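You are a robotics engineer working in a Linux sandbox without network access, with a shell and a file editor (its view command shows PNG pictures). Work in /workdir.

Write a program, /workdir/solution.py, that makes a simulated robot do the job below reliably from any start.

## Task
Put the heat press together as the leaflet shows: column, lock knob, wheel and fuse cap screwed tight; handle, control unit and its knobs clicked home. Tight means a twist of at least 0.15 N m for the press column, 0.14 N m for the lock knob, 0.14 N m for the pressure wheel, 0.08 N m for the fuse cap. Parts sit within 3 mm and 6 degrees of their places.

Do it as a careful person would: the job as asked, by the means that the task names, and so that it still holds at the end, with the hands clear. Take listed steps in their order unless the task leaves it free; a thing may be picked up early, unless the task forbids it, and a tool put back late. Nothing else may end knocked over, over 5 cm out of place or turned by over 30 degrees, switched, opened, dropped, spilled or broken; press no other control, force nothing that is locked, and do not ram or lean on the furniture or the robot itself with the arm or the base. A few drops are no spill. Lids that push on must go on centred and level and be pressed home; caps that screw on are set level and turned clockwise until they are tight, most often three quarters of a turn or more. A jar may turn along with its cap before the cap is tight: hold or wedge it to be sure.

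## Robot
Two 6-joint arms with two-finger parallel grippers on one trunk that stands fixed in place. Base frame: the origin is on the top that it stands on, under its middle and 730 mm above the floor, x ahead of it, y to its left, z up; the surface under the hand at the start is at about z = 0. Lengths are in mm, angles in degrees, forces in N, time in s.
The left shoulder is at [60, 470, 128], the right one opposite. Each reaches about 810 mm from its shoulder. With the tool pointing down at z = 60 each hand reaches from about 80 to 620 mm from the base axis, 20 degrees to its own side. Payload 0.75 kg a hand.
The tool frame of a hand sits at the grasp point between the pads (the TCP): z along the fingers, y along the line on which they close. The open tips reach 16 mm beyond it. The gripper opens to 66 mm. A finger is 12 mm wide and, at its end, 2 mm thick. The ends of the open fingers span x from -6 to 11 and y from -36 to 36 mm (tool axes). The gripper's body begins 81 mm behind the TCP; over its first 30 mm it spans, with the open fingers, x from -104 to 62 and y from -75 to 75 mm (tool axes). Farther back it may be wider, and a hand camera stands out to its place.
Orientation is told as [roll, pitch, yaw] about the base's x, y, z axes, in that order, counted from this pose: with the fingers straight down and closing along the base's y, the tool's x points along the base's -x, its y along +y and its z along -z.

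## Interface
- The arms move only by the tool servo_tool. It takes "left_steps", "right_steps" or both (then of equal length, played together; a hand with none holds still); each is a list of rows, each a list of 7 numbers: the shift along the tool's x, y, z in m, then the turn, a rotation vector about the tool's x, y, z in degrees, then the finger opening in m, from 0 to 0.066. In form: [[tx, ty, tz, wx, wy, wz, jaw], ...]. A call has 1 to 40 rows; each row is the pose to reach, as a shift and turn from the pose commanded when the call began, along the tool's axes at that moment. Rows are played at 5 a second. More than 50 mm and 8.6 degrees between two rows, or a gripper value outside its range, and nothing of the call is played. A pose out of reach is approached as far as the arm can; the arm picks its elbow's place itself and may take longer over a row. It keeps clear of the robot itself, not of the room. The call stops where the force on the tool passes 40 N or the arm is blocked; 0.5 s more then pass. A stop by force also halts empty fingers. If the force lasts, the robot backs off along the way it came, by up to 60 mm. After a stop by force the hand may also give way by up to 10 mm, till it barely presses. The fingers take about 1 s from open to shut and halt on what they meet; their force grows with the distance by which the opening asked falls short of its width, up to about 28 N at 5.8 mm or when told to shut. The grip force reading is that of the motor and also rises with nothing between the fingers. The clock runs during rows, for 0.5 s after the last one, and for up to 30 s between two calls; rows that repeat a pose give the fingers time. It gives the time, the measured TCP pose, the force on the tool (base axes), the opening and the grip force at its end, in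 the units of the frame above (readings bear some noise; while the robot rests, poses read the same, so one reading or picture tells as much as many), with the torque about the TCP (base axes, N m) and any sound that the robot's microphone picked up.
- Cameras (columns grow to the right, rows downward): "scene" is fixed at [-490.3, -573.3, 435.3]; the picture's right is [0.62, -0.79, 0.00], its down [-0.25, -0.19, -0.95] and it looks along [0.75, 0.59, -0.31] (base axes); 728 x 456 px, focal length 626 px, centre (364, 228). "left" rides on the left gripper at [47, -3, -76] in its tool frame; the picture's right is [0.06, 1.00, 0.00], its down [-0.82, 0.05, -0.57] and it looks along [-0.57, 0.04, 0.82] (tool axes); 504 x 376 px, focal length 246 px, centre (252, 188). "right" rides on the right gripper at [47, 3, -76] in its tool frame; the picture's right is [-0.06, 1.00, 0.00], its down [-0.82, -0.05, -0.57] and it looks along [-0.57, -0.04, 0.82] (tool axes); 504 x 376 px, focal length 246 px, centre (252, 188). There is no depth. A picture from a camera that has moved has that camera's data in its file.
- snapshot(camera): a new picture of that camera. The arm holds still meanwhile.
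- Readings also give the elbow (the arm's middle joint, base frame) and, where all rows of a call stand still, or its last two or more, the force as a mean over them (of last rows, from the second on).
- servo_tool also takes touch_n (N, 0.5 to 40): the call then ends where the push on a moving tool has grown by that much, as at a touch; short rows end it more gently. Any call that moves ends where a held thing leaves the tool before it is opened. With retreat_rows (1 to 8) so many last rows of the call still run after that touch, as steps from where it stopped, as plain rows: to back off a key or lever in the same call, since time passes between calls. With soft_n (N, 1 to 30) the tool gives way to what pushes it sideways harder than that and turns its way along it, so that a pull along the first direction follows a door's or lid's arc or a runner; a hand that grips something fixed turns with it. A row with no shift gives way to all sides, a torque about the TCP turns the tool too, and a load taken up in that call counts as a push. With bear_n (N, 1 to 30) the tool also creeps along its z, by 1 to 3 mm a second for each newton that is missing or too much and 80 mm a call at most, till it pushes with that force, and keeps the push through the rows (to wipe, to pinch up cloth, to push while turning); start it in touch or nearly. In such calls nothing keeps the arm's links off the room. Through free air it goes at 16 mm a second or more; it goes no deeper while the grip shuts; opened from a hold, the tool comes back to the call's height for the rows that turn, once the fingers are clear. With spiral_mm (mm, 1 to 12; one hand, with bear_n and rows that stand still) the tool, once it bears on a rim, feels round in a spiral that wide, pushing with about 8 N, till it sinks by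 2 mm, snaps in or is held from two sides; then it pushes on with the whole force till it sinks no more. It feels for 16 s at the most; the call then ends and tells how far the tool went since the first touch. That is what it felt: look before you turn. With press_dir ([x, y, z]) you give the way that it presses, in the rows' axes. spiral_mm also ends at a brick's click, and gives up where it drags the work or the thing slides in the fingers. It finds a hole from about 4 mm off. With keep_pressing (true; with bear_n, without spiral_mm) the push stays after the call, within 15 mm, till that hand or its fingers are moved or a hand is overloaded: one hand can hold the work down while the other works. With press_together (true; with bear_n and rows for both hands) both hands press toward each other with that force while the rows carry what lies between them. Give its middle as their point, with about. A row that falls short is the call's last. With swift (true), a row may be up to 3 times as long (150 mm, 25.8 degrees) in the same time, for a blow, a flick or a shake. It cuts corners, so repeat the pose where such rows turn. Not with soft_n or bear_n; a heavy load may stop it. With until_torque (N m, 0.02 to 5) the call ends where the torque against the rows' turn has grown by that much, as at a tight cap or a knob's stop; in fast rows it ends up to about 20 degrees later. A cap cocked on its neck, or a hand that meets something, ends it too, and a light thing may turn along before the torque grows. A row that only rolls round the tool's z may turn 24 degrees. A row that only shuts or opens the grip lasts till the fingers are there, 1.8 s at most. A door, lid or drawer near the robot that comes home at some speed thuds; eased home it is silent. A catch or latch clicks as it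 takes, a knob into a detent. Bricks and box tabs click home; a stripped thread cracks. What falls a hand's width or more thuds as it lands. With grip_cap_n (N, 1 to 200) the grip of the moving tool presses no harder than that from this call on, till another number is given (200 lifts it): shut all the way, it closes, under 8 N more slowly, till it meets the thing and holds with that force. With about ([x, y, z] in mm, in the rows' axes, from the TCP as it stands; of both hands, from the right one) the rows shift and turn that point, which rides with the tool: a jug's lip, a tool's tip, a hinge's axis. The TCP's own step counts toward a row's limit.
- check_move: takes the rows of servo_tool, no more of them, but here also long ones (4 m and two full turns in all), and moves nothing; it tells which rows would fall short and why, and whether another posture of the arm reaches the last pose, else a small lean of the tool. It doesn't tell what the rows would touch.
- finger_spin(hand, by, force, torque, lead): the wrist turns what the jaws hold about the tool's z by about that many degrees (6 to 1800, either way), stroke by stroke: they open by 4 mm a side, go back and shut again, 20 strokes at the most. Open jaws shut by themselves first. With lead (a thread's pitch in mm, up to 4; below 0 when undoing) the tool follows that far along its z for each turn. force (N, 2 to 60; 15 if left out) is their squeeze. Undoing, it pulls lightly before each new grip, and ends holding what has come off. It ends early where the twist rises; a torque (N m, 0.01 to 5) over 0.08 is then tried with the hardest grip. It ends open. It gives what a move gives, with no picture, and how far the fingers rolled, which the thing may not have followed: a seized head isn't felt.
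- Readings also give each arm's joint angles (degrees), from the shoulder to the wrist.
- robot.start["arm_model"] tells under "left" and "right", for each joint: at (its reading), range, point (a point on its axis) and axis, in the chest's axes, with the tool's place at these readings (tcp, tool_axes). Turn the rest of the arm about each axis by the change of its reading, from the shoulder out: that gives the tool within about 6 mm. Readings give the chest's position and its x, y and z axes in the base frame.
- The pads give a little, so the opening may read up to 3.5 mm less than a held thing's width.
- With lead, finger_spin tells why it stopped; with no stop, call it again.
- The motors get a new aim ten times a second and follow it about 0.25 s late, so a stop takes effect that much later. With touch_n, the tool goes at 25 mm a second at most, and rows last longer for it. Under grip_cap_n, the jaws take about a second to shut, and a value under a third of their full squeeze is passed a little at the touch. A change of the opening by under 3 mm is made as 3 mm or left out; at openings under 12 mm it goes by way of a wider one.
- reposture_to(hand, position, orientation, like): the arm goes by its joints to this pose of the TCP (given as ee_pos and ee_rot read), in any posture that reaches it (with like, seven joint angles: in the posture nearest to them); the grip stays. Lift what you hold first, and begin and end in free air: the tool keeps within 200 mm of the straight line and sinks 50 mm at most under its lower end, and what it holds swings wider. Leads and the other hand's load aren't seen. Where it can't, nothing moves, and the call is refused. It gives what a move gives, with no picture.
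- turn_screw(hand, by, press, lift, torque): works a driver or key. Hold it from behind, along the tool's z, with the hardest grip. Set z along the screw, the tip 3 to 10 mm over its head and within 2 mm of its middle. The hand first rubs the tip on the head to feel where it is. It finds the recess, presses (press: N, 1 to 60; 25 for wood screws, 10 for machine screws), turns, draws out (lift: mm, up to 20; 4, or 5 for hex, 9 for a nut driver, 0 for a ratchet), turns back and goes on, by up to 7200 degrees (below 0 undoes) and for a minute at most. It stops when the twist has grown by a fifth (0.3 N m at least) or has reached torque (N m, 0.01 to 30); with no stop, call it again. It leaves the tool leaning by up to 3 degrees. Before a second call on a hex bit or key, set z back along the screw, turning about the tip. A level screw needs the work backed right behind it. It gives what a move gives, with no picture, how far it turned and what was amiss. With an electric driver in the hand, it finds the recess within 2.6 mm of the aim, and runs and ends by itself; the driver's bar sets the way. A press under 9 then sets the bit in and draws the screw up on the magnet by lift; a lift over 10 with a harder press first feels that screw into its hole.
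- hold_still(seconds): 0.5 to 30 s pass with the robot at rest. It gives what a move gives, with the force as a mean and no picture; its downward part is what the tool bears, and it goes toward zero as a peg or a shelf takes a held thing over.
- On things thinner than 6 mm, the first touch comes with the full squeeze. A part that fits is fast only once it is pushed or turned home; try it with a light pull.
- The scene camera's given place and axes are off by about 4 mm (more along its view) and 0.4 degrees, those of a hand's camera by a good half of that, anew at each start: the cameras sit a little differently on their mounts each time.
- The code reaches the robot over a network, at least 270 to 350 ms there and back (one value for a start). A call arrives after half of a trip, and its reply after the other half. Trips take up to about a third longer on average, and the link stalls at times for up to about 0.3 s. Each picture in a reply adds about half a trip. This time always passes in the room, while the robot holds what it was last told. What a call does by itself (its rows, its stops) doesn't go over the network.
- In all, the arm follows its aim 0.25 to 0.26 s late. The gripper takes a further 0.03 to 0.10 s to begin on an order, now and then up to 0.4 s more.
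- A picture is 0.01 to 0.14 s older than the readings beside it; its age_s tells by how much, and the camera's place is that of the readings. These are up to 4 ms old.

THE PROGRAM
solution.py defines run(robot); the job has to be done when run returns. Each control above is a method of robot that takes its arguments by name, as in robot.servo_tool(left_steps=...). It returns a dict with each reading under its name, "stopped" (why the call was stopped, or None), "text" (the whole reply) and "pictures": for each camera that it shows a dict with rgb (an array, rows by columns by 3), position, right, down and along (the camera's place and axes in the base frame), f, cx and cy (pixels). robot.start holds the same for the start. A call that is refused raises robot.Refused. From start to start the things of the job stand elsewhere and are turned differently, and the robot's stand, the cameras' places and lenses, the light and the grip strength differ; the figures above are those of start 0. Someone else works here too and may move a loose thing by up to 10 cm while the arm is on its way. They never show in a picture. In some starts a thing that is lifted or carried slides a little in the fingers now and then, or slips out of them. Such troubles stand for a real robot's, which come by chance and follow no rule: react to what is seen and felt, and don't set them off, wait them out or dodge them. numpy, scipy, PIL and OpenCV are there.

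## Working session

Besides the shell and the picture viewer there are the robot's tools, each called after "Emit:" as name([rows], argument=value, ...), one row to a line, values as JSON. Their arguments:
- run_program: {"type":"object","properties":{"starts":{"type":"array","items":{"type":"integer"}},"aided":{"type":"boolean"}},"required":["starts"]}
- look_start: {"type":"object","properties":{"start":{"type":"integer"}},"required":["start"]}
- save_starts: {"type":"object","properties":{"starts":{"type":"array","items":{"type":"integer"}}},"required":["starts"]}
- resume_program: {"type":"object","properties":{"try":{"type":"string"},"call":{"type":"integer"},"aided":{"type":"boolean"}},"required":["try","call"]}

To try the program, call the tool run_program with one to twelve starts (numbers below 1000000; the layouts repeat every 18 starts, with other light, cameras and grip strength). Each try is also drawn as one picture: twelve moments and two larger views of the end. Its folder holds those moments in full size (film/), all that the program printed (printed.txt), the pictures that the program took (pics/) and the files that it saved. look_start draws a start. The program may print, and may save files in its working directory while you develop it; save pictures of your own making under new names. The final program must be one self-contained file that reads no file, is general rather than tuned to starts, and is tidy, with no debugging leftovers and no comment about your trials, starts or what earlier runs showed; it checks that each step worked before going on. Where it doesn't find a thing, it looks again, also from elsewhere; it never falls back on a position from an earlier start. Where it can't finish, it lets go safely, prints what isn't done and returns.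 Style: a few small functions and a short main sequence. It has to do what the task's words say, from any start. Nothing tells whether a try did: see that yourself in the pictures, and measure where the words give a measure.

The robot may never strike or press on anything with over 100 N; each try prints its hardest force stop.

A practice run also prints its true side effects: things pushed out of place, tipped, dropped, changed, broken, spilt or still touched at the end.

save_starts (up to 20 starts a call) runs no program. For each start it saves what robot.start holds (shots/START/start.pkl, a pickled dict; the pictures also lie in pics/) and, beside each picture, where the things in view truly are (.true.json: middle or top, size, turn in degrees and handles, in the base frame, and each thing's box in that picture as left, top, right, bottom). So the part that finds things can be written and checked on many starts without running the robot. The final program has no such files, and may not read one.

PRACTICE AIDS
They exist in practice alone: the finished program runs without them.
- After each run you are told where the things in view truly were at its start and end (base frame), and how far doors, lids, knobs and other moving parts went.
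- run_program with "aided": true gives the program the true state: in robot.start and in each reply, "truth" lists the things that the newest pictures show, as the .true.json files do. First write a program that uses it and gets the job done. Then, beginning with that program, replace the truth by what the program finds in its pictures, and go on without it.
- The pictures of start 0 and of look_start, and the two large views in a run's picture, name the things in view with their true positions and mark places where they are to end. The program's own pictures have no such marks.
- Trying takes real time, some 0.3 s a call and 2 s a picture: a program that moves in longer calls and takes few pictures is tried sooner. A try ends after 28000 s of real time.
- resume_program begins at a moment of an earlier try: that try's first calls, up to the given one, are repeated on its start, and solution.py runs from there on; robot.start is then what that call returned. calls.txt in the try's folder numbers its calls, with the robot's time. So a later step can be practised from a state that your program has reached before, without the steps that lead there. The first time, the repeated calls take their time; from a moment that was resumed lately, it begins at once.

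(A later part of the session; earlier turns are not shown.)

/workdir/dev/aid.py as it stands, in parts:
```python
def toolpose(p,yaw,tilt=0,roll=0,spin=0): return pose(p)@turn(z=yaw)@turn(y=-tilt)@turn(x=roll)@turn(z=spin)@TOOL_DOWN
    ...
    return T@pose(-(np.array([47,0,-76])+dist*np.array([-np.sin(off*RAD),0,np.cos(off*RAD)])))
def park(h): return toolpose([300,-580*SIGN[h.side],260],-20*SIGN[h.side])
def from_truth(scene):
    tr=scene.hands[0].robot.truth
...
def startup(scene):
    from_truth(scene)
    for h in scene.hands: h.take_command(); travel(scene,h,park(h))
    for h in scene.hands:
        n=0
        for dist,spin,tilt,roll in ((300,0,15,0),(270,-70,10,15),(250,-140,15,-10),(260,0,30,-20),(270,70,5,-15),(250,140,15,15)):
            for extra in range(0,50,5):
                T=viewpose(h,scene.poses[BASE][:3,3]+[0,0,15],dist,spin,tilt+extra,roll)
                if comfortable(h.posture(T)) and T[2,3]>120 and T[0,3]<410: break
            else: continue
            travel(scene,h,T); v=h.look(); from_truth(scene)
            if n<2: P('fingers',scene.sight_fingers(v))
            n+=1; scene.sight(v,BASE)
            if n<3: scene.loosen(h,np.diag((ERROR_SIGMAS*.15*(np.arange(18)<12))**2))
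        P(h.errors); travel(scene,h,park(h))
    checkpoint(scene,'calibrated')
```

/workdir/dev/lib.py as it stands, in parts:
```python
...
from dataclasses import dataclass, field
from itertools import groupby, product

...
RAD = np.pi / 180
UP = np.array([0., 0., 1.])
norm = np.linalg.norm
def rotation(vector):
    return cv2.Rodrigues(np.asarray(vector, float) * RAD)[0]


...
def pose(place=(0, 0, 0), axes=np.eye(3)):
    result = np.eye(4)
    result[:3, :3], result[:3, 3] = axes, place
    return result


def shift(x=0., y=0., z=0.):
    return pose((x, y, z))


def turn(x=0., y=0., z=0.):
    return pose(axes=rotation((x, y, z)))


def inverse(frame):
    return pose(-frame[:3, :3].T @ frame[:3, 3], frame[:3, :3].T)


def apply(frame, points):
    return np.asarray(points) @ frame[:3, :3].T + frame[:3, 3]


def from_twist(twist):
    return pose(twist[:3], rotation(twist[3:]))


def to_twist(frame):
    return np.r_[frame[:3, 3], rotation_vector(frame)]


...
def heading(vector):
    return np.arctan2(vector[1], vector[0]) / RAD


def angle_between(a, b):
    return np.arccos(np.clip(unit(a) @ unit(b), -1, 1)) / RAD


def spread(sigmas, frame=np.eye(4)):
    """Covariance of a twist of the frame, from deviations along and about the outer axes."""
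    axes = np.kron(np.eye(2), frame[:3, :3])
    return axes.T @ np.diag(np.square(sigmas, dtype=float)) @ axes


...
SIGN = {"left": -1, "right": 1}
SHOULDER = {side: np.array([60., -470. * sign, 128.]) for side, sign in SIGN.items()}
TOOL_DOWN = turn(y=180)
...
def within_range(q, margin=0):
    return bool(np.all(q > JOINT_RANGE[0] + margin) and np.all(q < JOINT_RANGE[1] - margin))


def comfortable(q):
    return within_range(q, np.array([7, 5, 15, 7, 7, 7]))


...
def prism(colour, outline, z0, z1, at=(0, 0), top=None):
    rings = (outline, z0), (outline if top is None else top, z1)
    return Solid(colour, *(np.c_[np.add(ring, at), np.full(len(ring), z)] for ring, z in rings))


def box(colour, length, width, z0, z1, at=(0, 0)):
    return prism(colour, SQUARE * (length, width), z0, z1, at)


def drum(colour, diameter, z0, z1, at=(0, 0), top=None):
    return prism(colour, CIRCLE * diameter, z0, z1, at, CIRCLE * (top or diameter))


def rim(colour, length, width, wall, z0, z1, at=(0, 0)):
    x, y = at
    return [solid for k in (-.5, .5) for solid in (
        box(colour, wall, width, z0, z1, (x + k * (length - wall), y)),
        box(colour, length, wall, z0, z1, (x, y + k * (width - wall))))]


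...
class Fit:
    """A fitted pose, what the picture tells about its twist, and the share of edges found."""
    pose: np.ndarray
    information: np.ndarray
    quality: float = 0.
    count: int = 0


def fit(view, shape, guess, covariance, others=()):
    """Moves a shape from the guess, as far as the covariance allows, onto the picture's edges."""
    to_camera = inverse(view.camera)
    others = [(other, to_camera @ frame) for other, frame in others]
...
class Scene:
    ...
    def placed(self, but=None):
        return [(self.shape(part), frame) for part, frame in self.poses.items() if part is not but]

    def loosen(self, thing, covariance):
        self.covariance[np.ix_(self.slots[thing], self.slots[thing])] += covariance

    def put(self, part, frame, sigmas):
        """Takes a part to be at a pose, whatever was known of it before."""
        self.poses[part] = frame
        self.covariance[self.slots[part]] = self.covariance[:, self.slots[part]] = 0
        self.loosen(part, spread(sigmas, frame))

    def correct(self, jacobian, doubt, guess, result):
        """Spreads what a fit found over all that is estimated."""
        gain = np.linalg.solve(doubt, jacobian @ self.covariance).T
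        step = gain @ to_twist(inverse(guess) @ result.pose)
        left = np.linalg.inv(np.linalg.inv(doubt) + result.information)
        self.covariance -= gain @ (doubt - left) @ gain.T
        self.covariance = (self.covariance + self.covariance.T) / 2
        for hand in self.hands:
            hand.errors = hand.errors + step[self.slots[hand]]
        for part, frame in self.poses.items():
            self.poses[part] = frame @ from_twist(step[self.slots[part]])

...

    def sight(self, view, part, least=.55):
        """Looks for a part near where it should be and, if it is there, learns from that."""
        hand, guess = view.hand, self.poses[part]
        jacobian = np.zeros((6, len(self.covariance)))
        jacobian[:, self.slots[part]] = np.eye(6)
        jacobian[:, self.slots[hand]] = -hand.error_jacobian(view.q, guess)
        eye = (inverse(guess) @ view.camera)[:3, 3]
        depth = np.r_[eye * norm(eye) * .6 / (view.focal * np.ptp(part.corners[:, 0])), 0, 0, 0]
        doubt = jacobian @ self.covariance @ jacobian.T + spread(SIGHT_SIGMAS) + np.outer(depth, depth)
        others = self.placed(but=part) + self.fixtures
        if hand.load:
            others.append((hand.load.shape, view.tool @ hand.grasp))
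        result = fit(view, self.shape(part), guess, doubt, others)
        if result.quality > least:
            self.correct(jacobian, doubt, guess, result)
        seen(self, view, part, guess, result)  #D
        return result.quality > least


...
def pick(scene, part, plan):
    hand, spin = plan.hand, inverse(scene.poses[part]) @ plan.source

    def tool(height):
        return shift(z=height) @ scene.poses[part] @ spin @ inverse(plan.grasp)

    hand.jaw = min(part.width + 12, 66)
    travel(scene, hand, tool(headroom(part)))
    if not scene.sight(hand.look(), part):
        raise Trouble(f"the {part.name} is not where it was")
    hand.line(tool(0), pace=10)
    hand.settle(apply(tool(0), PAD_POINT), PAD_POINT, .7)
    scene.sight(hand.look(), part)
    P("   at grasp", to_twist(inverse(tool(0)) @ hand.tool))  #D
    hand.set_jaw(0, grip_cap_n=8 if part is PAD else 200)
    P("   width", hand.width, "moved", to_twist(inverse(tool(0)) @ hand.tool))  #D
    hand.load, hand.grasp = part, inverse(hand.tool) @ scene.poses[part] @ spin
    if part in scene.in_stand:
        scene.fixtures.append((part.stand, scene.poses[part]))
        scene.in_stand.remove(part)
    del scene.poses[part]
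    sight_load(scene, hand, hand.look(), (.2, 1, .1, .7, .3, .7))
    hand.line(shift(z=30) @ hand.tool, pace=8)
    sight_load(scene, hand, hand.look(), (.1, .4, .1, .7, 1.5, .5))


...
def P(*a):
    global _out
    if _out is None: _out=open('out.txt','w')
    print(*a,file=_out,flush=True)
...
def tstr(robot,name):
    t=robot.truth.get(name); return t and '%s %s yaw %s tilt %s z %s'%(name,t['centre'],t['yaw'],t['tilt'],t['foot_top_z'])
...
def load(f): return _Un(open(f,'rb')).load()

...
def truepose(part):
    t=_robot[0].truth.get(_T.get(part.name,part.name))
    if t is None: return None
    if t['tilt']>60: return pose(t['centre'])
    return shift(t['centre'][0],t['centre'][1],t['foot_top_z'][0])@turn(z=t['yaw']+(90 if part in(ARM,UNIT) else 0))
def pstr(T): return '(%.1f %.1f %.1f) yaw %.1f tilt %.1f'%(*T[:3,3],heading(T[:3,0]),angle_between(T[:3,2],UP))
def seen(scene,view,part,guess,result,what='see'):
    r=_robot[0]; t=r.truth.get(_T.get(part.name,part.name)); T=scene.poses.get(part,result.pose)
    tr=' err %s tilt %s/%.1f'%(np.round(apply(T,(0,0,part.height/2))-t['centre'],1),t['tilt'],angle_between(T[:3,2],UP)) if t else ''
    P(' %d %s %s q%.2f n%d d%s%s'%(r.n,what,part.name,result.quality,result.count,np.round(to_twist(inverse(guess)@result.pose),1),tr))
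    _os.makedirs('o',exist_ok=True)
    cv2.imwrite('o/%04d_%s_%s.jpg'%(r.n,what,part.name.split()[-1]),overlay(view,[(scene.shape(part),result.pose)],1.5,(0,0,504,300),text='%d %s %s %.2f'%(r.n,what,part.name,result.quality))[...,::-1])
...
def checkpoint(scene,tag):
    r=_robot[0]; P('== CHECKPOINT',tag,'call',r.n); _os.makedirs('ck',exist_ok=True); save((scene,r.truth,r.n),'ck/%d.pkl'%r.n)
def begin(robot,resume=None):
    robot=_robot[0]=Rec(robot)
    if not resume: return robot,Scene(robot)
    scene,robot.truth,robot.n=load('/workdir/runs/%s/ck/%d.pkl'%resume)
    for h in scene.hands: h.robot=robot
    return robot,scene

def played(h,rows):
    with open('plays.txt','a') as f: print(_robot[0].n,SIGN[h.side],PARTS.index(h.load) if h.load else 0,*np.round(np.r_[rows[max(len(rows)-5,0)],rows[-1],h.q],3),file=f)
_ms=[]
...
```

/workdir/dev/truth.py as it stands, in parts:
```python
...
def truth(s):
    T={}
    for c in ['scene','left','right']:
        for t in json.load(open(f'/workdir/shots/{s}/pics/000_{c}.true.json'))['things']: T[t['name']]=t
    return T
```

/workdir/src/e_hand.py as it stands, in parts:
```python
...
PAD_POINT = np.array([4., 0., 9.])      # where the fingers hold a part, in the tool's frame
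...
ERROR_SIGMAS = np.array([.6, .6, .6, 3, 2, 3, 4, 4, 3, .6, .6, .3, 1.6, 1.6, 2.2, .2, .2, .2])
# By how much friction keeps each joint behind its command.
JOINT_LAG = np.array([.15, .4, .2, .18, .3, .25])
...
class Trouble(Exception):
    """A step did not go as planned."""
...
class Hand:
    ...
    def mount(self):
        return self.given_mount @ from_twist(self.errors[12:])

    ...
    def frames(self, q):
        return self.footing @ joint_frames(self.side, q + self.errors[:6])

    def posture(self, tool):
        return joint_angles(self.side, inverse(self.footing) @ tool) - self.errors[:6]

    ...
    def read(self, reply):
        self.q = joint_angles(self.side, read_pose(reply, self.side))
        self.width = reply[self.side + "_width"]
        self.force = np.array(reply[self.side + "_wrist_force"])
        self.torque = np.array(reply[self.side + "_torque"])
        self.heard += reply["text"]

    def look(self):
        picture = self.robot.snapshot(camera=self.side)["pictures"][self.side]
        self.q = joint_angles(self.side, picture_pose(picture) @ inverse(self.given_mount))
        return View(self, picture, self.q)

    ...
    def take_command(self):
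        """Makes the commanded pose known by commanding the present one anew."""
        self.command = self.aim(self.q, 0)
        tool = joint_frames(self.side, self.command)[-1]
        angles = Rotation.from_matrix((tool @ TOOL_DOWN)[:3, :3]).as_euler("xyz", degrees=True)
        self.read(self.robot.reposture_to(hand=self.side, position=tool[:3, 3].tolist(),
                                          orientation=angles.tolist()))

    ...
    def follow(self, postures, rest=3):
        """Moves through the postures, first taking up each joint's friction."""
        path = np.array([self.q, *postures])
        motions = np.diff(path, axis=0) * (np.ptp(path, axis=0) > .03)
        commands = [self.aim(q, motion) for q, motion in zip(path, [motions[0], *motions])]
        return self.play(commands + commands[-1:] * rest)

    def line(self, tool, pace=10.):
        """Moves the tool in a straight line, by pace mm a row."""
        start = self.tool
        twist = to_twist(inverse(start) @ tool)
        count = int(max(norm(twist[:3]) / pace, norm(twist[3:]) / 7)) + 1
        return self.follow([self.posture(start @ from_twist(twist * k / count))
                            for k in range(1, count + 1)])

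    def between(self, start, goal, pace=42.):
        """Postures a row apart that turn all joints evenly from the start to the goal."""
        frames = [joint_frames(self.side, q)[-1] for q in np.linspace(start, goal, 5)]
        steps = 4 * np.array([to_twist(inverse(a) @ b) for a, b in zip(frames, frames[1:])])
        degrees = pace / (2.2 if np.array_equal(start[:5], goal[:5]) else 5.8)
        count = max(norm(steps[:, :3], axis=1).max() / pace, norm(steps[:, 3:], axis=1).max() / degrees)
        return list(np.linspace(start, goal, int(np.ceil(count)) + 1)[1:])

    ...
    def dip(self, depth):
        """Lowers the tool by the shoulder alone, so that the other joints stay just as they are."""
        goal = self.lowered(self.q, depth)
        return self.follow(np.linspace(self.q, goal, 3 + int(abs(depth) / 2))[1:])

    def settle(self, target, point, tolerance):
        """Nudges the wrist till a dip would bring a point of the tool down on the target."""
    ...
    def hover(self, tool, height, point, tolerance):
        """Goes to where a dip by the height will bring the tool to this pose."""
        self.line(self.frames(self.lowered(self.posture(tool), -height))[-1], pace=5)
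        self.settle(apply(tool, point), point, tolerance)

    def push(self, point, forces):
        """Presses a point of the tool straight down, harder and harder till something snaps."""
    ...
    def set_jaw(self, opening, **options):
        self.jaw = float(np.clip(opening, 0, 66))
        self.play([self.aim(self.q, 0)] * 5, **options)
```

```bash
cd /workdir; cat > src/c_parts.py <<'E'
# ---------------------------------------------------------------- the kit

@dataclass(eq=False)
class Part:
    """A part stands on z = 0 of its own frame and is gripped across its y."""
    name: str
    shape: list
    carrier: "Part" = None      # the part that gives it its place
    seat: np.ndarray = None     # that place, in the carrier's frame
    entry: float = 0.           # how far above the seat it meets the carrier
    rest: float = 0.            # how far above the seat it is first let go
    width: float = 0.           # between the fingers
    hold: float = 0.            # height of the grip
    weight: float = 0.          # N
    squeeze: float = 200.       # N that the grip may have
    turns: int = 24             # in how many ways round its z it looks the same
    pitch: float = 0.           # of its thread
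    twist: float = 0.           # N m that make it tight
    clicks: bool = False
    stand: tuple = ()           # the wooden block that it comes in

    def __post_init__(self):
        self.corners = np.vstack([solid.corners for solid in self.shape])
        self.size = np.ptp(self.corners, axis=0)
        self.top = UP * self.corners[:, 2].max()
        self.opening = min(self.width + 10, 66)
        self.spins = [turn(z=360 * k / self.turns) for k in range(self.turns)]


def dial(colour, x):
    return [drum(colour, 30.9, 46.6, 46.65, (x, 0)), drum("white", 25.1, 46.6, 46.7, (x, 0)),
            drum("metal", 5.9, 46.6, 56.5, (x, 0))]


ARM_OUTLINE = np.array([(75, 14.2), (66, 20), (-66, 20), (-75, 14.2)])
ARROW = np.array([(46.7, 0), (32.4, 8.2), (32.4, -8.2)])
BOSS, POST, SOCKET = (-40, 65), (-40, -45), (78.6, -10)

BASE = Part("base", [
    box("teal", 239.1, 209.2, 6.5, 12.4), drum("teal", 41.8, 12.4, 44.4, BOSS),
    drum("hole", 14.7, 44.4, 44.45, BOSS), box("teal", 69.2, 39.3, 12.4, 42.5, POST),
    box("metal", 49, 22.4, 42.5, 48.2, POST), *rim("black", 63.2, 117.5, 3, 12.4, 20, SOCKET)],
    turns=1)
COLUMN = Part("press column", [
    drum("metal", 14, 0, 12), drum("metal", 23.7, 12, 114), drum("metal", 23.7, 114, 118, top=8),
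    drum("metal", 7.8, 118, 131.2)],
    BASE, shift(*BOSS, 33.4), entry=11, rest=8, width=24, hold=100, weight=2, pitch=2, twist=.15,
    stand=(box("wood", 40.3, 40.3, -2, 11.8),))
TUBE = Part("spacer tube", [drum("black", 34.9, .5, 78.5), drum("hole", 24.7, 78.5, 78.55)],
            COLUMN, shift(z=11.6), entry=119, width=35, hold=62, weight=.7)
PLATEN = Part("lower platen", [box("metal", 119, 55.4, .5, 18.5)],
              BASE, shift(*POST, 40.6), entry=8.5, width=56, hold=12, weight=2, turns=2)
PAD = Part("silicone pad", [box("red", 112.9, 48.9, .7, 10.8)],
           PLATEN, shift(z=15.5), entry=3.5, width=49, hold=12, weight=.5, squeeze=8, turns=2)
HEAD = Part("heater head", [
    box("black", 114, 53.9, .7, 4), box("black", 111.7, 50.2, 4, 29), box("metal", 12, 12, 29, 82),
    drum("metal", 7, 82, 96.7), prism("yellow", ARROW, 29, 29.05), prism("yellow", -ARROW, 29, 29.05)],
    BASE, shift(*POST, 68), width=12, hold=66, weight=2, turns=2)
SPRING = Part("coil spring", [drum("gold", 23.9, .7, 23)],
              HEAD, shift(z=30), entry=67, width=24, hold=14)
ARM = Part("press arm", [
    prism("teal", np.vstack([ARM_OUTLINE, -ARM_OUTLINE]), .5, 26), drum("hole", 10.1, 26, 26.05),
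    drum("hole", 24.3, 26, 26.05, (55, 0)), box("hole", 12.4, 12.4, 26, 26.05, (-55, 0))],
    BASE, shift(-40, 10, 124) @ turn(z=90), entry=41, width=40, hold=14, weight=2, turns=1)
WHEEL = Part("pressure wheel", [drum("orange", 18, 0, 7), drum("orange", 45.2, 7, 20.8)],
             ARM, shift(-55, 0, 26), entry=15, rest=5, width=46, hold=15, pitch=1.25, twist=.14)
LOCK = Part("lock knob", [drum("black", 18, 0, 7), drum("black", 31.3, 7, 21.2)],
            ARM, shift(55, 0, 26.5), entry=15, rest=7.5, width=32, hold=15, pitch=1.25, twist=.14)
ROD = Part("handle rod", [drum("metal", 9.8, 0, 84.5)],
           ARM, shift(z=8), entry=18, rest=1, width=10, hold=66, clicks=True,
           stand=(box("wood", 30.2, 30.2, 0, 20.4),))
GRIP = Part("handle grip", [
    drum("black", 23.5, 0, 20), drum("black", 23.5, 20, 40, top=26.6),
    drum("black", 26.6, 40, 45.6, top=19), drum("hole", 10.5, -.05, 0)],
    ROD, shift(z=65), entry=20, rest=1, width=24, hold=17, clicks=True)
UNIT = Part("control unit", [
    box("white", 110.4, 56.3, .5, 46.6), *dial("red", -36), *dial("blue", 2),
    drum("gold", 13.4, 46.6, 52, (38.1, 0)), drum("hole", 7.8, 52, 52.05, (38.1, 0))],
    BASE, shift(*SOCKET, 13) @ turn(z=90), entry=7.5, rest=1, width=56, hold=32, weight=1.5,
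    turns=1, clicks=True)
FUSE = Part("fuse", [drum("metal", 6, 0, 32)],
            UNIT, shift(38.1, 0, 24), entry=28, rest=10, width=6, hold=28,
            stand=(box("wood", 24.2, 24.2, 0, 12.4),))
TIME_KNOB = Part("time knob", [drum("blue", 21.5, .6, 15.4)],
                 UNIT, shift(2, 0, 47), entry=10, rest=1, width=22, hold=11, clicks=True)
HEAT_KNOB = Part("heat knob", [drum("red", 21.5, .6, 15.4)],
                 UNIT, shift(-36, 0, 47), entry=10, rest=1, width=22, hold=11, clicks=True)
CAP = Part("fuse cap", [drum("black", 20.4, .6, 13.4)],
           UNIT, shift(38.1, 0, 47), entry=10, rest=3, width=21, hold=10.5, pitch=1.25, twist=.08)
LEAFLET_ORDER = [COLUMN, TUBE, PLATEN, PAD, HEAD, SPRING, ARM, WHEEL, LOCK, ROD, GRIP, UNIT, FUSE,
                 TIME_KNOB, HEAT_KNOB, CAP]
PARTS = [BASE, *LEAFLET_ORDER]


E
python3 - <<'E'
s=open('/workdir/src/f_scene.py').read()
s=s.replace('''    def correct(self''','''    def shake(self, parts, pivot, sigmas):
        """Allows for the parts having slid and turned about the pivot as one."""
        effect = np.zeros((len(self.covariance), 3))
        for part in parts:
            frame = self.poses[part]
            moves = np.vstack([np.eye(6)[:2], np.r_[np.cross(UP, frame[:3, 3] - pivot) * RAD, UP]])
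            effect[self.slots[part]] = (moves @ np.kron(np.eye(2), frame[:3, :3])).T * sigmas
        self.covariance += effect @ effect.T

    def disturb(self):
        """After a touch the press may have slid on the table, and its arm swung on the column."""
        self.shake(self.fitted, self.poses[BASE][:3, 3], (1.5, 1.5, .7))
        if ARM in self.fitted:
            swinging = [part for part in (HEAD, SPRING, ARM, WHEEL, ROD, GRIP) if part in self.fitted]
            self.shake(swinging, self.poses[COLUMN][:3, 3], (.2, .2, 2))
            self.shake([HEAD], self.poses[HEAD][:3, 3], (.3, .3, 3))

    def seat(self, part):
        """Where a part belongs, going by where the parts that carry it are now."""
        frame = self.poses[part.carrier] @ part.seat
        place, along = frame[:3, 3], frame[:3, 0]
        if part is ARM:
            column, post = (apply(self.poses[each], each.top - 15 * UP) for each in (COLUMN, HEAD))
            place, along = np.r_[(column + post)[:2] / 2, place[2]], column - post
        return pose(place) @ turn(z=heading(along))

    def miss(self, part):
        """The twist from a part's seat to where it is."""
        frame = inverse(self.seat(part)) @ self.poses[part]
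        spin = turn(z=-heading(frame[:3, 0])) if part.turns > 4 else \\
            max(part.spins, key=lambda spin: np.trace(frame @ spin))
        return to_twist(frame @ spin)

    def correct(self''')
s=s.replace('''    def sight(self, view, part, least=.55):''','''    def sight(self, view, part):''')
s=s.replace('''        if result.quality > least:
''','''        if result.good:
''').replace("return result.quality > least","return result.good")
s=s.replace("np.ptp(part.corners[:, 0])","part.size[0]")
open('/workdir/src/f_scene.py','w').write(s)
s=open('/workdir/src/d_fit.py').read()
s=s.replace('''    count: int = 0
''','''    count: int = 0

    @property
    def good(self):
        return self.quality > .5 and self.count > 14
''')
open('/workdir/src/d_fit.py','w').write(s)
E
cat > src/g_plan.py <<'E'
# ---------------------------------------------------------------- keeping clear

BLOCKED = 1000.
MARGINS, MARGIN_COSTS = (1, 3, 7), np.array([BLOCKED, 5, 1.5])
ROBOT_FEET = [drum("black", 110, 0, 700)] + [
    drum("black", diameter, 0, height, at[:2])
    for at in SHOULDER.values() for diameter, height in ((220, 25), (130, 150))]
PARKED = {side: shift(300, -580 * sign, 260) @ turn(z=-20 * sign) @ TOOL_DOWN
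          for side, sign in SIGN.items()}


class Relief:
    """How high things stand on each cell of 2 mm, and within a few margins round it."""

    def __init__(self, scene, but=None):
        self.heights = np.zeros((900, 550), np.float32)
        hulls = [apply(frame, solid.corners)
                 for shape, frame in [*scene.placed(but), *scene.fixtures, (ROBOT_FEET, np.eye(4))]
                 for solid in shape]
        for hull in sorted(hulls, key=lambda hull: hull[:, 2].max()):
            cv2.fillConvexPoly(self.heights, cv2.convexHull(self.cells(hull)), hull[:, 2].max())
        self.layers = np.array([
            cv2.dilate(self.heights, cv2.getStructuringElement(cv2.MORPH_ELLIPSE, (2 * k + 1,) * 2))
            for k in MARGINS])

    @staticmethod
    def cells(points):
        return np.clip((points[:, :2] + (200, 900)) / 2, 0, (549, 899)).round().astype(np.int32)

    def under(self, points):
        x, y = self.cells(points).T
        return self.heights[y, x]

    def cost(self, points):
        """Nothing for points in the open, BLOCKED and more if any is in or next to a thing."""
        x, y = self.cells(points).T
        inside = (self.layers[:, y, x] > points[:, 2]).sum(1)
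        return MARGIN_COSTS @ ((inside > 0) + inside / 20)


def lattice(xs, ys, zs):
    return np.array(list(product(xs, ys, zs)), float)


GRIPPER_BODY = np.vstack([
    lattice(np.linspace(-30, 30, 5), np.linspace(-76, 76, 11), (-78, -95, -112)),
    lattice(np.linspace(-108, -40, 6), np.linspace(-26, 26, 5), (-76, -100, -140)),
    lattice((36, 52, 68), (-20, 0, 20), (-64, -85, -105)),
    lattice((-38, 0, 38), (-38, 0, 38), (-130, -160, -190, -220))])


def hand_points(opening):
    """Points all over the hand, in the tool's frame."""
    x, y, z = lattice(np.linspace(0, 1, 5), (0, .5, 1), (0, .08, .17, .3, .45, .6, .8, 1)).T
    blade = np.c_[-3 - 23 * z + x * (14 + 38 * z), opening / 2 + 7 * z + y * (2 + 28 * z), 15 - 78 * z]
    return np.vstack([blade, blade * (1, -1, 1), GRIPPER_BODY])


def swing(scene, hand, tool):
    """Swings the hand to a pose, with the arm raised on the way as far as things call for."""
    relief, goal, points = Relief(scene), hand.posture(tool), hand_points(max(hand.width, hand.jaw))
    if not within_range(goal):
        raise Trouble(f"the {hand.side} hand cannot get there")
    if hand.load:
        points = np.vstack([points, apply(hand.grasp, hand.load.corners)])

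    def route(first, second):
        stops = [hand.q, hand.q - first * np.eye(6)[1], goal - second * np.eye(6)[1], goal]
        return list(zip(stops, stops[1:]))

    def risk(lifts):
        swept = [apply(hand.frames(q)[-1], points) for leg in route(*lifts) for q in hand.between(*leg, 15)]
        return sum(relief.cost(each) + .05 * relief.cost(each - 15 * UP) for each in swept)

    best = np.inf, (0, 0)
    for lifts in sorted(product((0, 4, 9, 16, 26, 38), repeat=2), key=sum):
        if 2 * sum(lifts) < best[0]:
            best = min(best, (risk(lifts) + 2 * sum(lifts), lifts))
    if best[0] > 300: P("   travel risk", best)  #D
    hand.trim = np.zeros(6)
    scene.loosen(hand, np.diag(DRIFT_SIGMAS ** 2))
    if hand.follow([q for leg in route(*best[1]) for q in hand.between(*leg)] or [goal]):
        raise Trouble(f"the {hand.side} hand was stopped on its way")


def park(scene, hand):
    if norm((hand.tool - PARKED[hand.side])[:3, 3]) > 50:
        swing(scene, hand, PARKED[hand.side])


def travel(scene, hand, tool):
    """Takes one hand to a pose, once the other is out of its way."""
    park(scene, next(other for other in scene.hands if other is not hand))
    swing(scene, hand, tool)


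# ---------------------------------------------------------------- choosing grasps and views

DETOUR_COST = 70.


@dataclass(order=True)
class Plan:
    """A hand, a part's pose in its tool frame, and the part's poses where it is taken and left."""
    cost: float
    hand: Hand = field(compare=False)
    grasp: np.ndarray = field(compare=False)
    source: np.ndarray = field(compare=False)
    goal: np.ndarray = field(compare=False, default=None)


def grasp_of(hold, lean, side=0):
    """A part's pose in the frame of a tool that grips it so high up and leans from its axis."""
    return inverse(shift(z=hold) @ turn(z=side) @ turn(y=-lean) @ TOOL_DOWN @ pose(-PAD_POINT))


def grasps(part, leans):
    sides = (0, 90) if part is HEAD else (0, 180) if part.turns == 1 else (0,)
    return [grasp_of(part.hold + 2 * abs(np.sin(lean * RAD)), lean, side)
            for side, lean in product(sides, leans)]


def headroom(part, frame):
    """How far the hand must rise from its grip to be clear of a part."""
    return apply(frame, part.corners)[:, 2].max() - apply(frame, part.hold * UP)[2] + 25


def stance_cost(hand, relief, tool, points, rise):
    """How awkward it is for the hand to come down to a pose from so far above it."""
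    if tool[2, 2] > .1 or abs(tool[2, 1]) > .45 or not comfortable(low := hand.posture(tool)):
        return np.inf
    high = hand.posture(shift(z=rise) @ tool)
    if not comfortable(high) or np.abs(high - low).max() > 60:
        return np.inf
    return (relief.cost(apply(tool, points)) + angle_between(tool[:3, 2], -UP) / 2
            + 100 * abs(tool[2, 1]) + abs(low[3]) / 8 + abs(low[5]) / 30 + max(55 - high[2], 0) / 2)


def stances(scene, relief, part, frame, rise=0):
    """For each hand and grasp, the best way round to handle a part at this pose."""
    points, rise = hand_points(part.opening), max(rise, headroom(part, frame))
    return [min(Plan(stance_cost(hand, relief, frame @ spin @ inverse(grasp), points, rise),
                     hand, grasp, frame @ spin) for spin in part.spins)
            for hand in scene.hands for grasp in grasps(part, range(-80, 81, 10))]


def link(takes, leaves, care):
    """The best move between two poses, from their stances; care weighs the second one."""
    return min(Plan(take.cost + care * leave.cost, take.hand, take.grasp, take.source, leave.source)
               for take, leave in zip(takes, leaves))


def resting_places(relief, part):
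    """Free level places for a part, those first that are nearest to both arms."""
    footprint = lattice(*(np.linspace(-reach, reach, int(reach)) for reach in part.size[:2] / 2 + 12), [0])
    spots = sorted(lattice(range(100, 480, 15), range(-330, 331, 15), [0]),
                   key=lambda spot: max(norm(spot - at) for at in SHOULDER.values()))
    for yaw in range(0, 360 // part.turns, 30):
        taken = []
        for spot in spots:
            if len(taken) < 4 and all(norm(spot - other) > 70 for other in taken):
                ground = relief.under(apply(pose(spot) @ turn(z=yaw), footprint))
                if np.ptp(ground) < 1 and ground[0] < 15:
                    taken.append(spot)
                    yield pose(spot + ground[0] * UP) @ turn(z=yaw)


def plan_move(scene, part):
    """The next move of a part, and whether that ends at its seat rather than at a change of grip."""
    relief = Relief(scene, but=part)
    takes = stances(scene, relief, part, scene.poses[part])
    fits = stances(scene, relief, part, shift(z=part.rest) @ scene.seat(part), part.entry - part.rest + 18)
    best = direct = link(takes, fits, 2)
    if direct.cost > DETOUR_COST + 40:
        for place in resting_places(relief, part):
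            rests = stances(scene, relief, part, place)
            detour = link(takes, rests, 1)
            detour.cost += link(rests, fits, 2).cost + DETOUR_COST
            best = min(best, detour)
    if best.cost > BLOCKED:
        raise Trouble(f"neither hand can take the {part.name} to its place")
    return best, best is direct


def plan_strokes(scene, part):
    """The hand, grasp and run of headings that allow the longest clockwise stroke on a part."""
    plans, relief, points = [], Relief(scene, but=part), hand_points(part.opening)
    axis = pose(scene.seat(part)[:3, 3])
    for hand, grasp in product(scene.hands, grasps(part, range(0, 50, 10))):
        headings = heading(axis[:3, 3] - SHOULDER[hand.side]) + np.arange(161, -162, -7)
        for free, run in groupby(headings, lambda angle: BLOCKED > stance_cost(
                hand, relief, axis @ turn(z=angle) @ inverse(grasp), points, headroom(part, axis))):
            run = list(run)
            plans.append((free * len(run) / (20 + angle_between(grasp[:3, 2], -UP)), hand, grasp, run))
    merit, *plan = max(plans, key=lambda plan: plan[0])
    if not merit:
        raise Trouble(f"neither hand can turn the {part.name}")
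    return plan


def viewpoints(scene, hands, target, distance):
    """Stances from which a hand's camera sees the target from different sides, the handiest first."""
    plans, relief, points = [], Relief(scene), hand_points(66)
    sight_line = rotation((0, -17, 0))[:, 2]
    for hand, lean, spin in product(hands, (0, 20, 40, 55), range(-150, 151, 30)):
        tool = (pose(target) @ turn(z=heading(target - SHOULDER[hand.side])) @ turn(y=-lean)
                @ turn(z=spin) @ TOOL_DOWN @ pose(-hand.mount[:3, 3] - distance * sight_line))
        cost = stance_cost(hand, relief, tool, points, 0) + relief.cost(apply(tool, points) - 15 * UP)
        plans.append(Plan(cost + np.abs(hand.posture(tool) - hand.q).sum() / 12, hand, None, tool))
    used = []
    for plan in sorted(plans):
        along = plan.source[:3, :3] @ sight_line
        if plan.cost < BLOCKED and all(angle_between(along, other) > 20 for other in used):
            used.append(along)
            yield plan.hand, plan.source


E
sed -i 's/^# By how much friction keeps/DRIFT_SIGMAS = np.r_[np.zeros(6), .4, .4, .15, np.zeros(9)]     # from one posture to the next\n&/' src/e_hand.py
cat > src/h_work.py <<'E'
# ---------------------------------------------------------------- taking and leaving parts

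def sight_load(scene, hand, view):
    """Measures how the held part sits in the fingers, where it may have slid or swung."""
    part, others = hand.load, scene.placed() + scene.fixtures

    def attempt(swing_angle, sigmas):
        grasp = pose(PAD_POINT) @ turn(y=swing_angle) @ pose(-PAD_POINT) @ hand.grasp
        lever = np.array([to_twist(inverse(grasp) @ pose(PAD_POINT) @ from_twist(step)
                                   @ pose(-PAD_POINT) @ grasp) for step in np.eye(6)]).T
        return fit(view, part.shape, view.tool @ grasp, lever @ spread(sigmas) @ lever.T, others)

    if abs(hand.width - part.width) > 4:
        raise Trouble(f"the {part.name} is not between the fingers")
    result = attempt(0, (.2, .5, .15, .7, 1.5, .5))
    slid = max((attempt(angle, (3, .5, 3, 1, 4, 1)) for angle in (0, -12, 12)[:3 - 2 * result.good]),
               key=lambda each: each.quality)
    if slid.quality > result.quality + .15:
        P("   SLID", result.quality, slid.quality)  #D
        result = slid
    seen(scene, view, part, view.tool @ hand.grasp, result, "load")  #D
    if result.good:
        hand.grasp = inverse(view.tool) @ result.pose


def take_hold(scene, part, plan):
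    """Closes the fingers on a part, after a last look at where it is."""
    hand, to_tool = plan.hand, inverse(scene.poses[part]) @ plan.source @ inverse(plan.grasp)
    hand.jaw = part.opening
    travel(scene, hand, shift(z=headroom(part, plan.source)) @ scene.poses[part] @ to_tool)
    if not scene.sight(hand.look(), part):
        raise Trouble(f"the {part.name} is not where it was")
    tool = scene.poses[part] @ to_tool
    hand.hover(tool, min(headroom(part, plan.source) - 15, 20), PAD_POINT, .8)
    hand.dip((hand.tool - tool)[2, 3])
    scene.sight(hand.look(), part)
    P("   at grasp", to_twist(inverse(scene.poses[part] @ to_tool) @ hand.tool))  #D
    if (hand.tool - tool)[2, 3] > 3.5:
        raise Trouble(f"the fingers do not get down round the {part.name}")
    hand.set_jaw(0, grip_cap_n=part.squeeze)
    P("   width", hand.width)  #D
    if abs(hand.width - part.width) > 4:
        raise Trouble(f"the fingers missed the {part.name}")
    return inverse(hand.tool) @ scene.poses[part] @ to_tool @ plan.grasp


def pick(scene, part, plan):
    hand = plan.hand
    hand.grasp, hand.load = take_hold(scene, part, plan), part
    if part in scene.in_stand:
        scene.fixtures.append((part.stand, scene.poses[part]))
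        scene.in_stand.remove(part)
    del scene.poses[part]
    sight_load(scene, hand, hand.look())
    hand.line(shift(z=30) @ hand.tool, pace=8)
    sight_load(scene, hand, hand.look())


def lower(hand, goal, start):
    """Lowers the load to a pose from a height above it, and tells how far above it stuck."""
    def height():
        return (hand.tool @ hand.grasp - goal)[2, 3]

    hand.hover(shift(z=start) @ goal @ inverse(hand.grasp), 6, hand.grasp[:3, 3], .35)
    wanted, slack = max(start - 6, -4), 3
    hand.dip(height() - wanted)
    while height() < wanted + slack and wanted > -4:
        wanted, slack = max(wanted - 8, -4), 5
        hand.line(shift(z=wanted) @ goal @ inverse(hand.grasp), pace=3)
    return height()


def insert(scene, hand, goal):
    """Puts the load on its carrier, feeling round the sighted place till it goes down."""
    part, start = hand.load, hand.load.entry - hand.load.rest
    from_seat = inverse(scene.seat(part)) @ goal
    travel(scene, hand, shift(z=start + 18) @ goal @ inverse(hand.grasp))
    for attempt in range(20):
        view = hand.look()
        sight_load(scene, hand, view)
        for guide in (BASE, COLUMN, HEAD) if part is ARM else dict.fromkeys((BASE, part.carrier)):
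            scene.sight(view, guide)
        aside = pose(rotation(137.5 * attempt * UP)[0] * .55 * attempt ** .5)
        start = lower(hand, aside @ scene.seat(part) @ from_seat, start)
        P("   peck", attempt, "stuck at %.1f" % start, (hand.tool @ hand.grasp - scene.seat(part))[:3, 3], hand.force)  #D
        if start < 2:
            return
        hand.dip(-6)
    raise Trouble(f"the {part.name} does not go into its place")


def set_down(scene, hand, goal):
    travel(scene, hand, shift(z=25) @ goal @ inverse(hand.grasp))
    sight_load(scene, hand, hand.look())
    lower(hand, goal, 0)


def let_go(scene, hand, part):
    """Opens the fingers and takes them up clear of the part."""
    if hand.load:
        scene.put(part, hand.tool @ hand.grasp, (1, 1, 1.5, 1, 1, .1 if part.turns > 4 else 1))
    hand.load = None
    hand.set_jaw(part.opening)
    hand.line(shift(z=headroom(part, scene.poses[part])) @ hand.tool, pace=15)


# ---------------------------------------------------------------- fastening

PUSHES = range(4, 34, 4)        # N
WRIST_DRAG = .09                # N m of the wrist's own friction in the reading of a twist


def press_home(scene, part):
    """Presses on top of a part with the closed fingertips till it clicks."""
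    relief, points = Relief(scene, but=part), hand_points(0)
    top = pose(apply(scene.poses[part], (20, 0, 47) if part is UNIT else part.top))
    tip = np.array([6., 0., 15.])
    tools = [top @ turn(z=angle) @ turn(y=-lean) @ TOOL_DOWN @ pose(-tip)
             for angle, lean in product(range(0, 360, 15), range(0, 50, 10))]
    plan = min(Plan(stance_cost(hand, relief, tool, points, 25), hand, None, tool)
               for hand, tool in product(scene.hands, tools))
    hand, plan.hand.jaw, plan.hand.heard = plan.hand, 0, ""
    travel(scene, hand, shift(z=25) @ plan.source)
    hand.hover(plan.source, 6, tip, .6)
    hand.dip((hand.tool - plan.source)[2, 3] + 4)
    hand.push(tip, PUSHES)
    hand.line(shift(z=25) @ hand.tool)
    if "snap" not in hand.heard:
        raise Trouble(f"the {part.name} does not click home")


def twist_felt(hand, part):
    return -hand.torque @ hand.tool[:3, 2] > part.twist + WRIST_DRAG


def screw_tight(scene, part):
    """Turns a part clockwise, stroke by stroke, till it resists three times running."""
    hand, grasp, headings = plan_strokes(scene, part)
    P("   strokes", hand.side, angle_between(grasp[:3, 2], -UP).round(), len(headings) * 7)  #D

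    def tool(angle):
        return pose(scene.poses[part][:3, 3]) @ turn(z=angle) @ inverse(grasp)

    def turn_to(angles):
        hand.follow([hand.posture(tool(angle)) for angle in angles], rest=1)

    hand.jaw, resisted = part.opening, 0
    travel(scene, hand, shift(z=headroom(part, scene.poses[part])) @ tool(headings[0]))
    hand.hover(tool(headings[0]), 8, PAD_POINT, .8)
    for _ in range(int((part.rest / part.pitch + 3) * 360 / np.ptp(headings)) + 1):
        if abs(above := (hand.tool - tool(headings[0]))[2, 3]) > 1.5:
            hand.dip(above)
        hand.settle(apply(tool(headings[0]), PAD_POINT), PAD_POINT, .6)
        hand.set_jaw(0, grip_cap_n=part.squeeze)
        if abs(hand.width - part.width) > 4:
            raise Trouble(f"the fingers missed the {part.name}")
        ahead = headings[1:]
        while ahead and resisted < 3:
            count = 1 if resisted else 6
            angles, ahead = ahead[:count], ahead[count:]
            scene.poses[part][2, 3] -= np.clip(scene.miss(part)[2], 0, part.pitch * 7 * len(angles) / 360)
            turn_to(angles)
            resisted = resisted + 1 if twist_felt(hand, part) else 0
            twisting(hand, resisted == 3 or not ahead)  #D
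        if resisted == 3:
            return let_go(scene, hand, part)
        hand.set_jaw(part.opening)
        turn_to(headings[-2::-1])
    raise Trouble(f"the {part.name} does not get tight")


def square_head(scene):
    """Swings the arm and the head back over the platen, by the wheel, as often as they are off."""
    for _ in range(4):
        inspect(scene, HEAD, ARM, WHEEL, BASE)
        miss = scene.miss(HEAD)
        P("   head miss", miss)  #D
        if norm(miss[:2]) < 1.5 and abs(miss[5]) < 2.5:
            return
        plan = min(stances(scene, Relief(scene, but=WHEEL), WHEEL, scene.poses[WHEEL]))
        hand, seat = plan.hand, scene.seat(HEAD)
        if plan.cost > BLOCKED:
            break
        take_hold(scene, WHEEL, plan)
        tool = seat @ turn(z=-miss[5]) @ shift(*-miss[:2]) @ inverse(seat) @ hand.tool
        hand.line(tool, pace=1.5)
        hand.settle(apply(tool, PAD_POINT), PAD_POINT, .5)
        let_go(scene, hand, WHEEL)
        scene.disturb()
    raise Trouble("the heater head does not come square over the platen")


E
cat > src/j_main.py <<'E'
# ---------------------------------------------------------------- the job

def inspect(scene, part, *others):
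    """Sights a part from two sides, and the others along with it. Tells whether it is there."""
    target, sightings = apply(scene.poses[part], part.top / 2), 0
    for hand, tool in islice(viewpoints(scene, scene.hands, target, 125 + .6 * norm(part.size)), 4):
        hand.jaw = 66
        travel(scene, hand, tool)
        view = hand.look()
        for other in others[::-1]:
            scene.sight(view, other)
        sightings += scene.sight(view, part)
        if sightings == 2:
            break
    return sightings > 0


def bring(scene, part):
    """Takes a part to its seat, changing hands or grip on the way if need be. Tells if it clicked."""
    for _ in range(4):
        find(scene, part)
        plan, final = plan_move(scene, part)
        hand = plan.hand
        P("#####", part.name, hand.side, "cost %.0f lean %.0f" % (plan.cost, angle_between(plan.grasp[:3, 2], -UP)), final or plan.goal[:3, 3])  #D
        pick(scene, part, plan)
        hand.heard = ""
        (insert if final else set_down)(scene, hand, plan.goal)
        if final and part.clicks:
            hand.push(hand.grasp[:3, 3], PUSHES)
        let_go(scene, hand, part)
        if final:
            return "snap" in hand.heard
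    raise Trouble(f"no grip brings the {part.name} to its place")


def check_seated(scene, part):
    scene.disturb()
    scene.loosen(part, spread((.1, .1, part.rest / 2, .1, .1, .1)))
    there = inspect(scene, part, *dict.fromkeys((part.carrier, BASE)))
    miss = scene.miss(part)
    P("   seated?", there, miss, tstr(_robot[0], part.name))  #D


def install(scene, part):
    clicked = bring(scene, part)
    scene.fitted.append(part)
    check_seated(scene, part)
    if part.clicks and not clicked:
        press_home(scene, part)
        check_seated(scene, part)
    if part.twist:
        screw_tight(scene, part)
        check_seated(scene, part)
    if part in (LOCK, GRIP):
        square_head(scene)
    checkpoint(scene, part.name)  #D


E
sed -i 's/from itertools import groupby, product/from itertools import groupby, islice, product/' src/a_geom.py
python3 - <<'E'
s=open('/workdir/dev/hooks.py').read()
s=s.replace("rows[-1],h.q],3),file=f)","rows[-1],h.q,h.force,h.torque],3),file=f)").replace("or k==6","or k==7")
s=s.replace("apply(T,(0,0,part.height/2))","apply(T,(0,0,t['size'][2]/2))")
s=s.replace("    for h in scene.hands: h.robot=robot\n","    for h in scene.hands: h.robot=robot; h.__dict__.setdefault('trim',np.zeros(6))\n")
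s=s.replace("    if t['tilt']>60: return pose(t['centre'])\n","    if t['tilt']>60: return pose(t['centre'])@turn(y=90)@pose(-part.top/2)\n")
s=s.replace("return shift(t['centre'][0],t['centre'][1],t['foot_top_z'][0])@turn(z=t['yaw']+(90","return shift(t['centre'][0],t['centre'][1],sum(t['foot_top_z'])/2-t['size'][2]/2)@turn(z=t['yaw']+(90")
s+='''_tw=[]
def twisting(h,end):
    _tw.append('%.2f/%.1f'%(-h.torque@h.tool[:3,2],abs(h.command[5]-h.q[5])))
    if end: P('   %d twist'%_robot[0].n,*_tw,'w',h.width); _tw.clear()
'''
open('/workdir/dev/hooks.py','w').write(s)
s=open('/workdir/dev/aid.py').read()
s=s.replace("def park(h): return toolpose([300,-580*SIGN[h.side],260],-20*SIGN[h.side])\n","")
s=s.replace("h.take_command(); travel(scene,h,park(h))","h.take_command(); park(scene,h)").replace("P(h.errors); travel(scene,h,park(h))","P(h.errors)")
s+='''def find(scene,part):
    r=_robot[0]; t=r.truth.get(part.name)
    if part not in scene.poses: from_truth(scene)
    for k in range(3):
        if t['tilt']<60 and k==0 and inspect(scene,part): return
        P('   AIDED FIND',tstr(r,part.name)); c=np.array(t['centre']); scene.put(part,truepose(part),(2,2,.5,1,1,2))
        h,T=next(viewpoints(scene,scene.hands,c,170)); h.jaw=66; travel(scene,h,T); v=h.look(); t=r.truth.get(part.name)
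        if t['tilt']>60:
            b=max((fit(v,part.shape,pose(t['centre'])@turn(z=a)@turn(y=t['tilt'])@pose(-part.top/2),spread((2,2,2,8,1,.1))) for a in range(0,360,20)),key=lambda f:f.quality)
            scene.put(part,b.pose,(1,1,.5,1,1,3))
        if inspect(scene,part): return
    raise Trouble('not found')
def guarded(f,*a):
    try: f(*a); return True
    except Exception:
        import traceback; P(traceback.format_exc()[-900:])
'''
open('/workdir/dev/aid.py','w').write(s)
E
cat > dev/e9.py <<'E'
def run(robot):
    robot,scene=begin(robot,('021_start6',687))
    scene.fitted=[BASE]+LEAFLET_ORDER[:10]+[UNIT]
    for part in (FUSE,TIME_KNOB,HEAT_KNOB,CAP,GRIP):
        if not guarded(install,scene,part): break
E
dev/mk.sh dev/aid.py dev/e9.py
cat > dev/plantab.py <<'E'
import sys; sys.path.insert(0,'/workdir/dev')
from lib import *
import lib, pickle, time
from truth import truth
exec(open('/workdir/dev/aid.py').read())
class Rb: Refused=Exception
print('  ',*['%-8s'%p.name.split()[-1] for p in LEAFLET_ORDER])
for s in map(int,sys.argv[1:]):
    r=Rb(); r.start=pickle.load(open('/workdir/shots/%d/start.pkl'%s,'rb')); r,scene=begin(r); r.truth=truth(s)
    from_truth(scene); t0=time.time()
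    out=[]
    for p in LEAFLET_ORDER:
        goal=scene.poses[p.carrier]@p.seat
        if p in scene.poses:
            try:
                pl,fin=plan_move(scene,p); lean=round(angle_between(pl.grasp[:3,2],-UP))
                out.append('%s%2d%s%-4.0f'%(pl.hand.side[0],lean,':' if fin else '>',pl.cost))
            except Trouble: out.append('  XXX   ')
        else: out.append('   -    ')
        scene.in_stand.discard(p); scene.poses[p]=goal
    st=[]
    print('%2d'%s,*out,'%.0fs'%(time.time()-t0),flush=True)
E
(python3 dev/plantab.py 0 1 2 3 4 5 6 7 8 > /tmp/p1 & python3 dev/plantab.py 9 10 11 12 13 14 15 16 17 > /tmp/p2; wait); cat /tmp/p1 /tmp/p2
```

```text
   column   tube     platen   pad      head     spring   arm      wheel    knob     rod      grip     unit     fuse     knob     knob     cap     
 0 l 0:0    l 0:15   l 0:8    l 0:8    l 0:1    l 0:16   l 0:4    r10:32   l 0:1    r30:55   r50:86   r 0>96   r40:86   r30:73   l10:30      -     4s
 1 l 0:5    l10:31   l 0:5    l 0:6    l 0:4    l 0:14   l 0:7    l40:71   l40:69   r50:102  l50:91   r40:83   r30:52      -     l10:25   r30:58   2s
 2 l 0:0    l 0:15   l 0:8    l 0:9    l10:20   l10:35   l 0:3    r10:15   r30:70   r20:41   r50:83   r 0>88      -     r20:64   r20:40      -     3s
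 3 l 0:0    l 0:13   l 0:3    l 0:6    l 0:4    l 0:15   l 0:6    l40:72   l40:71   r60:103  l50:92   r10:47   r20:33      -     r10:25   r20:39   3s
 4 l20:31   l40:102  l 0:6    l 0:5    l 0:3    l 0:15   l 0:22   r50:101  l20:33   r50:87   r60:92   r20:54   r10:21      -     l20:40   r10:26   2s
 5 l20:33   l30:66   l 0:5    l 0:4    l 0:7    l 0:21   l10:36   l20:33   r 0:9    r20:40   r50:84   r10:24   r 0:1    r10:22   r20:38      -     3s
 6 l 0:1    l 0:20   l 0:4    l 0:4    l 0:3    l 0:17   l 0:6    l10:21   l20:53   r50:98   r60:89   r 0:40      -     r10:23   r 0:22   r10:37   3s
 7 l20:41   l30:70   l 0:7    l 0:8    l 0:2    l 0:15   l10:27   r30:65   r10:30   r30:49   r50:81   r 0:11   r 0:1    r 0:6    r10:22      -     3s
 8 l 0:12   l10:36   l 0:5    l 0:7    l 0:3    l 0:15   l 0:6    l40:66   l20:37   r50:87   r60:93   r 0:25   r10:15   r 0:15   r 0:9       -     2s
   column   tube     platen   pad      head     spring   arm      wheel    knob     rod      grip     unit     fuse     knob     knob     cap     
 9 l 0:13      -     l 0:5    l 0:5    l 0:4    l 0:16   l 0:7    l10:30      -     r40:85   r70:153  r 0:10   r10:16   r 0:9    r 0:15   r 0:21   3s
10 l10:17   l20:46   l10:25   l10:28   l20:49   l20:51   l20:59   l20:37   r10:26   r30:47   r50:84   r 0>87   r40:91   r 0>77   l30:68      -     4s
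11 l 0:0    l 0:15   l 0:16   l 0:20   l10:35   l20:47   l 0:13   r10:25   l10:24   r30:47   r60:110  r 0>105  r40:84   r20:67   r20:44      -     3s
12 l30:47   l30:74   l 0:4    l 0:6    l 0:21      -     l20:52   r20:43   r 0:0       -     r60:103  r 0:21   r 0:0    r 0:6    r10:23   r 0:7    2s
13 l 0:0    l 0:15   l 0:6    l 0:6    l 0:10   l 0:25   l 0:5    r10:34      -     r30:61   r50:104  r 0>96   r40:77   r20:59   r20:38   r40:81   3s
14 l 0:0    l 0:15   l 0:12   l 0:15   l10:30   l10:44   l 0:9    r 0:9       -     r20:37   r40:99   r10:65   r20:60   r20:43     XXX       -     3s
15 l30:49   l30:77   l 0:17   l 0:21   l20:40   l20:48   l40:92   r 0:11   r20:41   r20:32   r50:88   r 0:18   r 0:0    r 0:7    r 0:7       -     2s
16 l30:47   l30:71   l 0:7    l 0:7    l 0:3    l 0:16   l10:30   r20:35   r 0:21   r20:31   r50:88   r 0:22   r 0:1    r 0:6    r 0:7       -     3s
17 l 0:0    l 0:15   l 0:7    l 0:7    l10:20   l10:34   l 0:4    r20:32   l30:46   r30:58   r60:93   r 0>91   r 0>71   r30:94   r20:65      -     4s
```

Emit:
resume_program(try="021_start6", call=687, aided=true)

```text
start 6: the program ran to its end; ended at 1830 s after 225 calls; force stops 0; side effects: lp fuse is still touched; picture: runs/022_start6/film.png
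truly, at the start (base frame, mm): heat press base middle [330.0, 112.0, 25.0], turned -96.0 degrees; lower platen middle [265.0, 425.0, 15.0], turned 15.0 degrees; silicone pad middle [320.0, 335.0, 11.0], turned -4.0 degrees; heater head middle [400.0, 442.0, 54.0], turned -90.0 degrees; coil spring middle [50.0, 328.0, 13.0], turned 47.0 degrees; spacer tube middle [109.0, 264.0, 40.0], turned 29.0 degrees; press arm middle [475.0, 417.0, 18.0], turned 0.0 degrees; press column middle [465.0, 298.0, 73.0], turned -90.0 degrees; lock knob middle [52.0, -92.0, 12.0], turned -155.0 degrees; pressure wheel middle [264.0, -93.0, 17.0], turned 34.0 degrees; handle rod middle [460.0, -285.0, 48.0], turned -90.0 degrees; handle grip middle [124.0, -290.0, 13.0], turned -98.0 degrees; control unit middle [425.0, -125.0, 34.0], turned -90.0 degrees; heat knob middle [331.0, -108.0, 13.0], turned 50.0 degrees; time knob middle [369.0, -180.0, 13.0], turned -19.0 degrees; fuse cap middle [488.0, -369.0, 7.0], turned -140.0 degrees
truly, at the end (base frame, mm): heat press base middle [330.0, 113.0, 25.0], turned -96.0 degrees; lower platen middle [290.0, 157.0, 50.0], turned -96.0 degrees; silicone pad middle [290.0, 157.0, 62.0], turned -96.0 degrees; heater head middle [290.0, 160.0, 117.0], turned -97.0 degrees; spacer tube middle [399.0, 145.0, 85.0], turned -37.0 degrees; press arm middle [344.0, 153.0, 137.0], turned -98.0 degrees; fuse middle [349.0, 32.0, 74.0], turned -63.0 degrees; press column middle [399.0, 145.0, 99.0], turned -66.0 degrees; lock knob middle [399.0, 145.0, 163.0], turned -79.0 degrees; pressure wheel middle [290.0, 160.0, 162.0], turned -96.0 degrees; handle rod middle [344.0, 153.0, 175.0], turned -171.0 degrees; handle grip middle [124.0, -290.0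, 13.0], turned -98.0 degrees; control unit middle [312.0, 36.0, 42.0], turned -96.0 degrees; heat knob middle [331.0, -108.0, 13.0], turned 50.0 degrees; fuse cap middle [488.0, -369.0, 7.0], turned -140.0 degrees; control tray middle [350.0, -200.0, 13.0], turned -90.0 degrees
```

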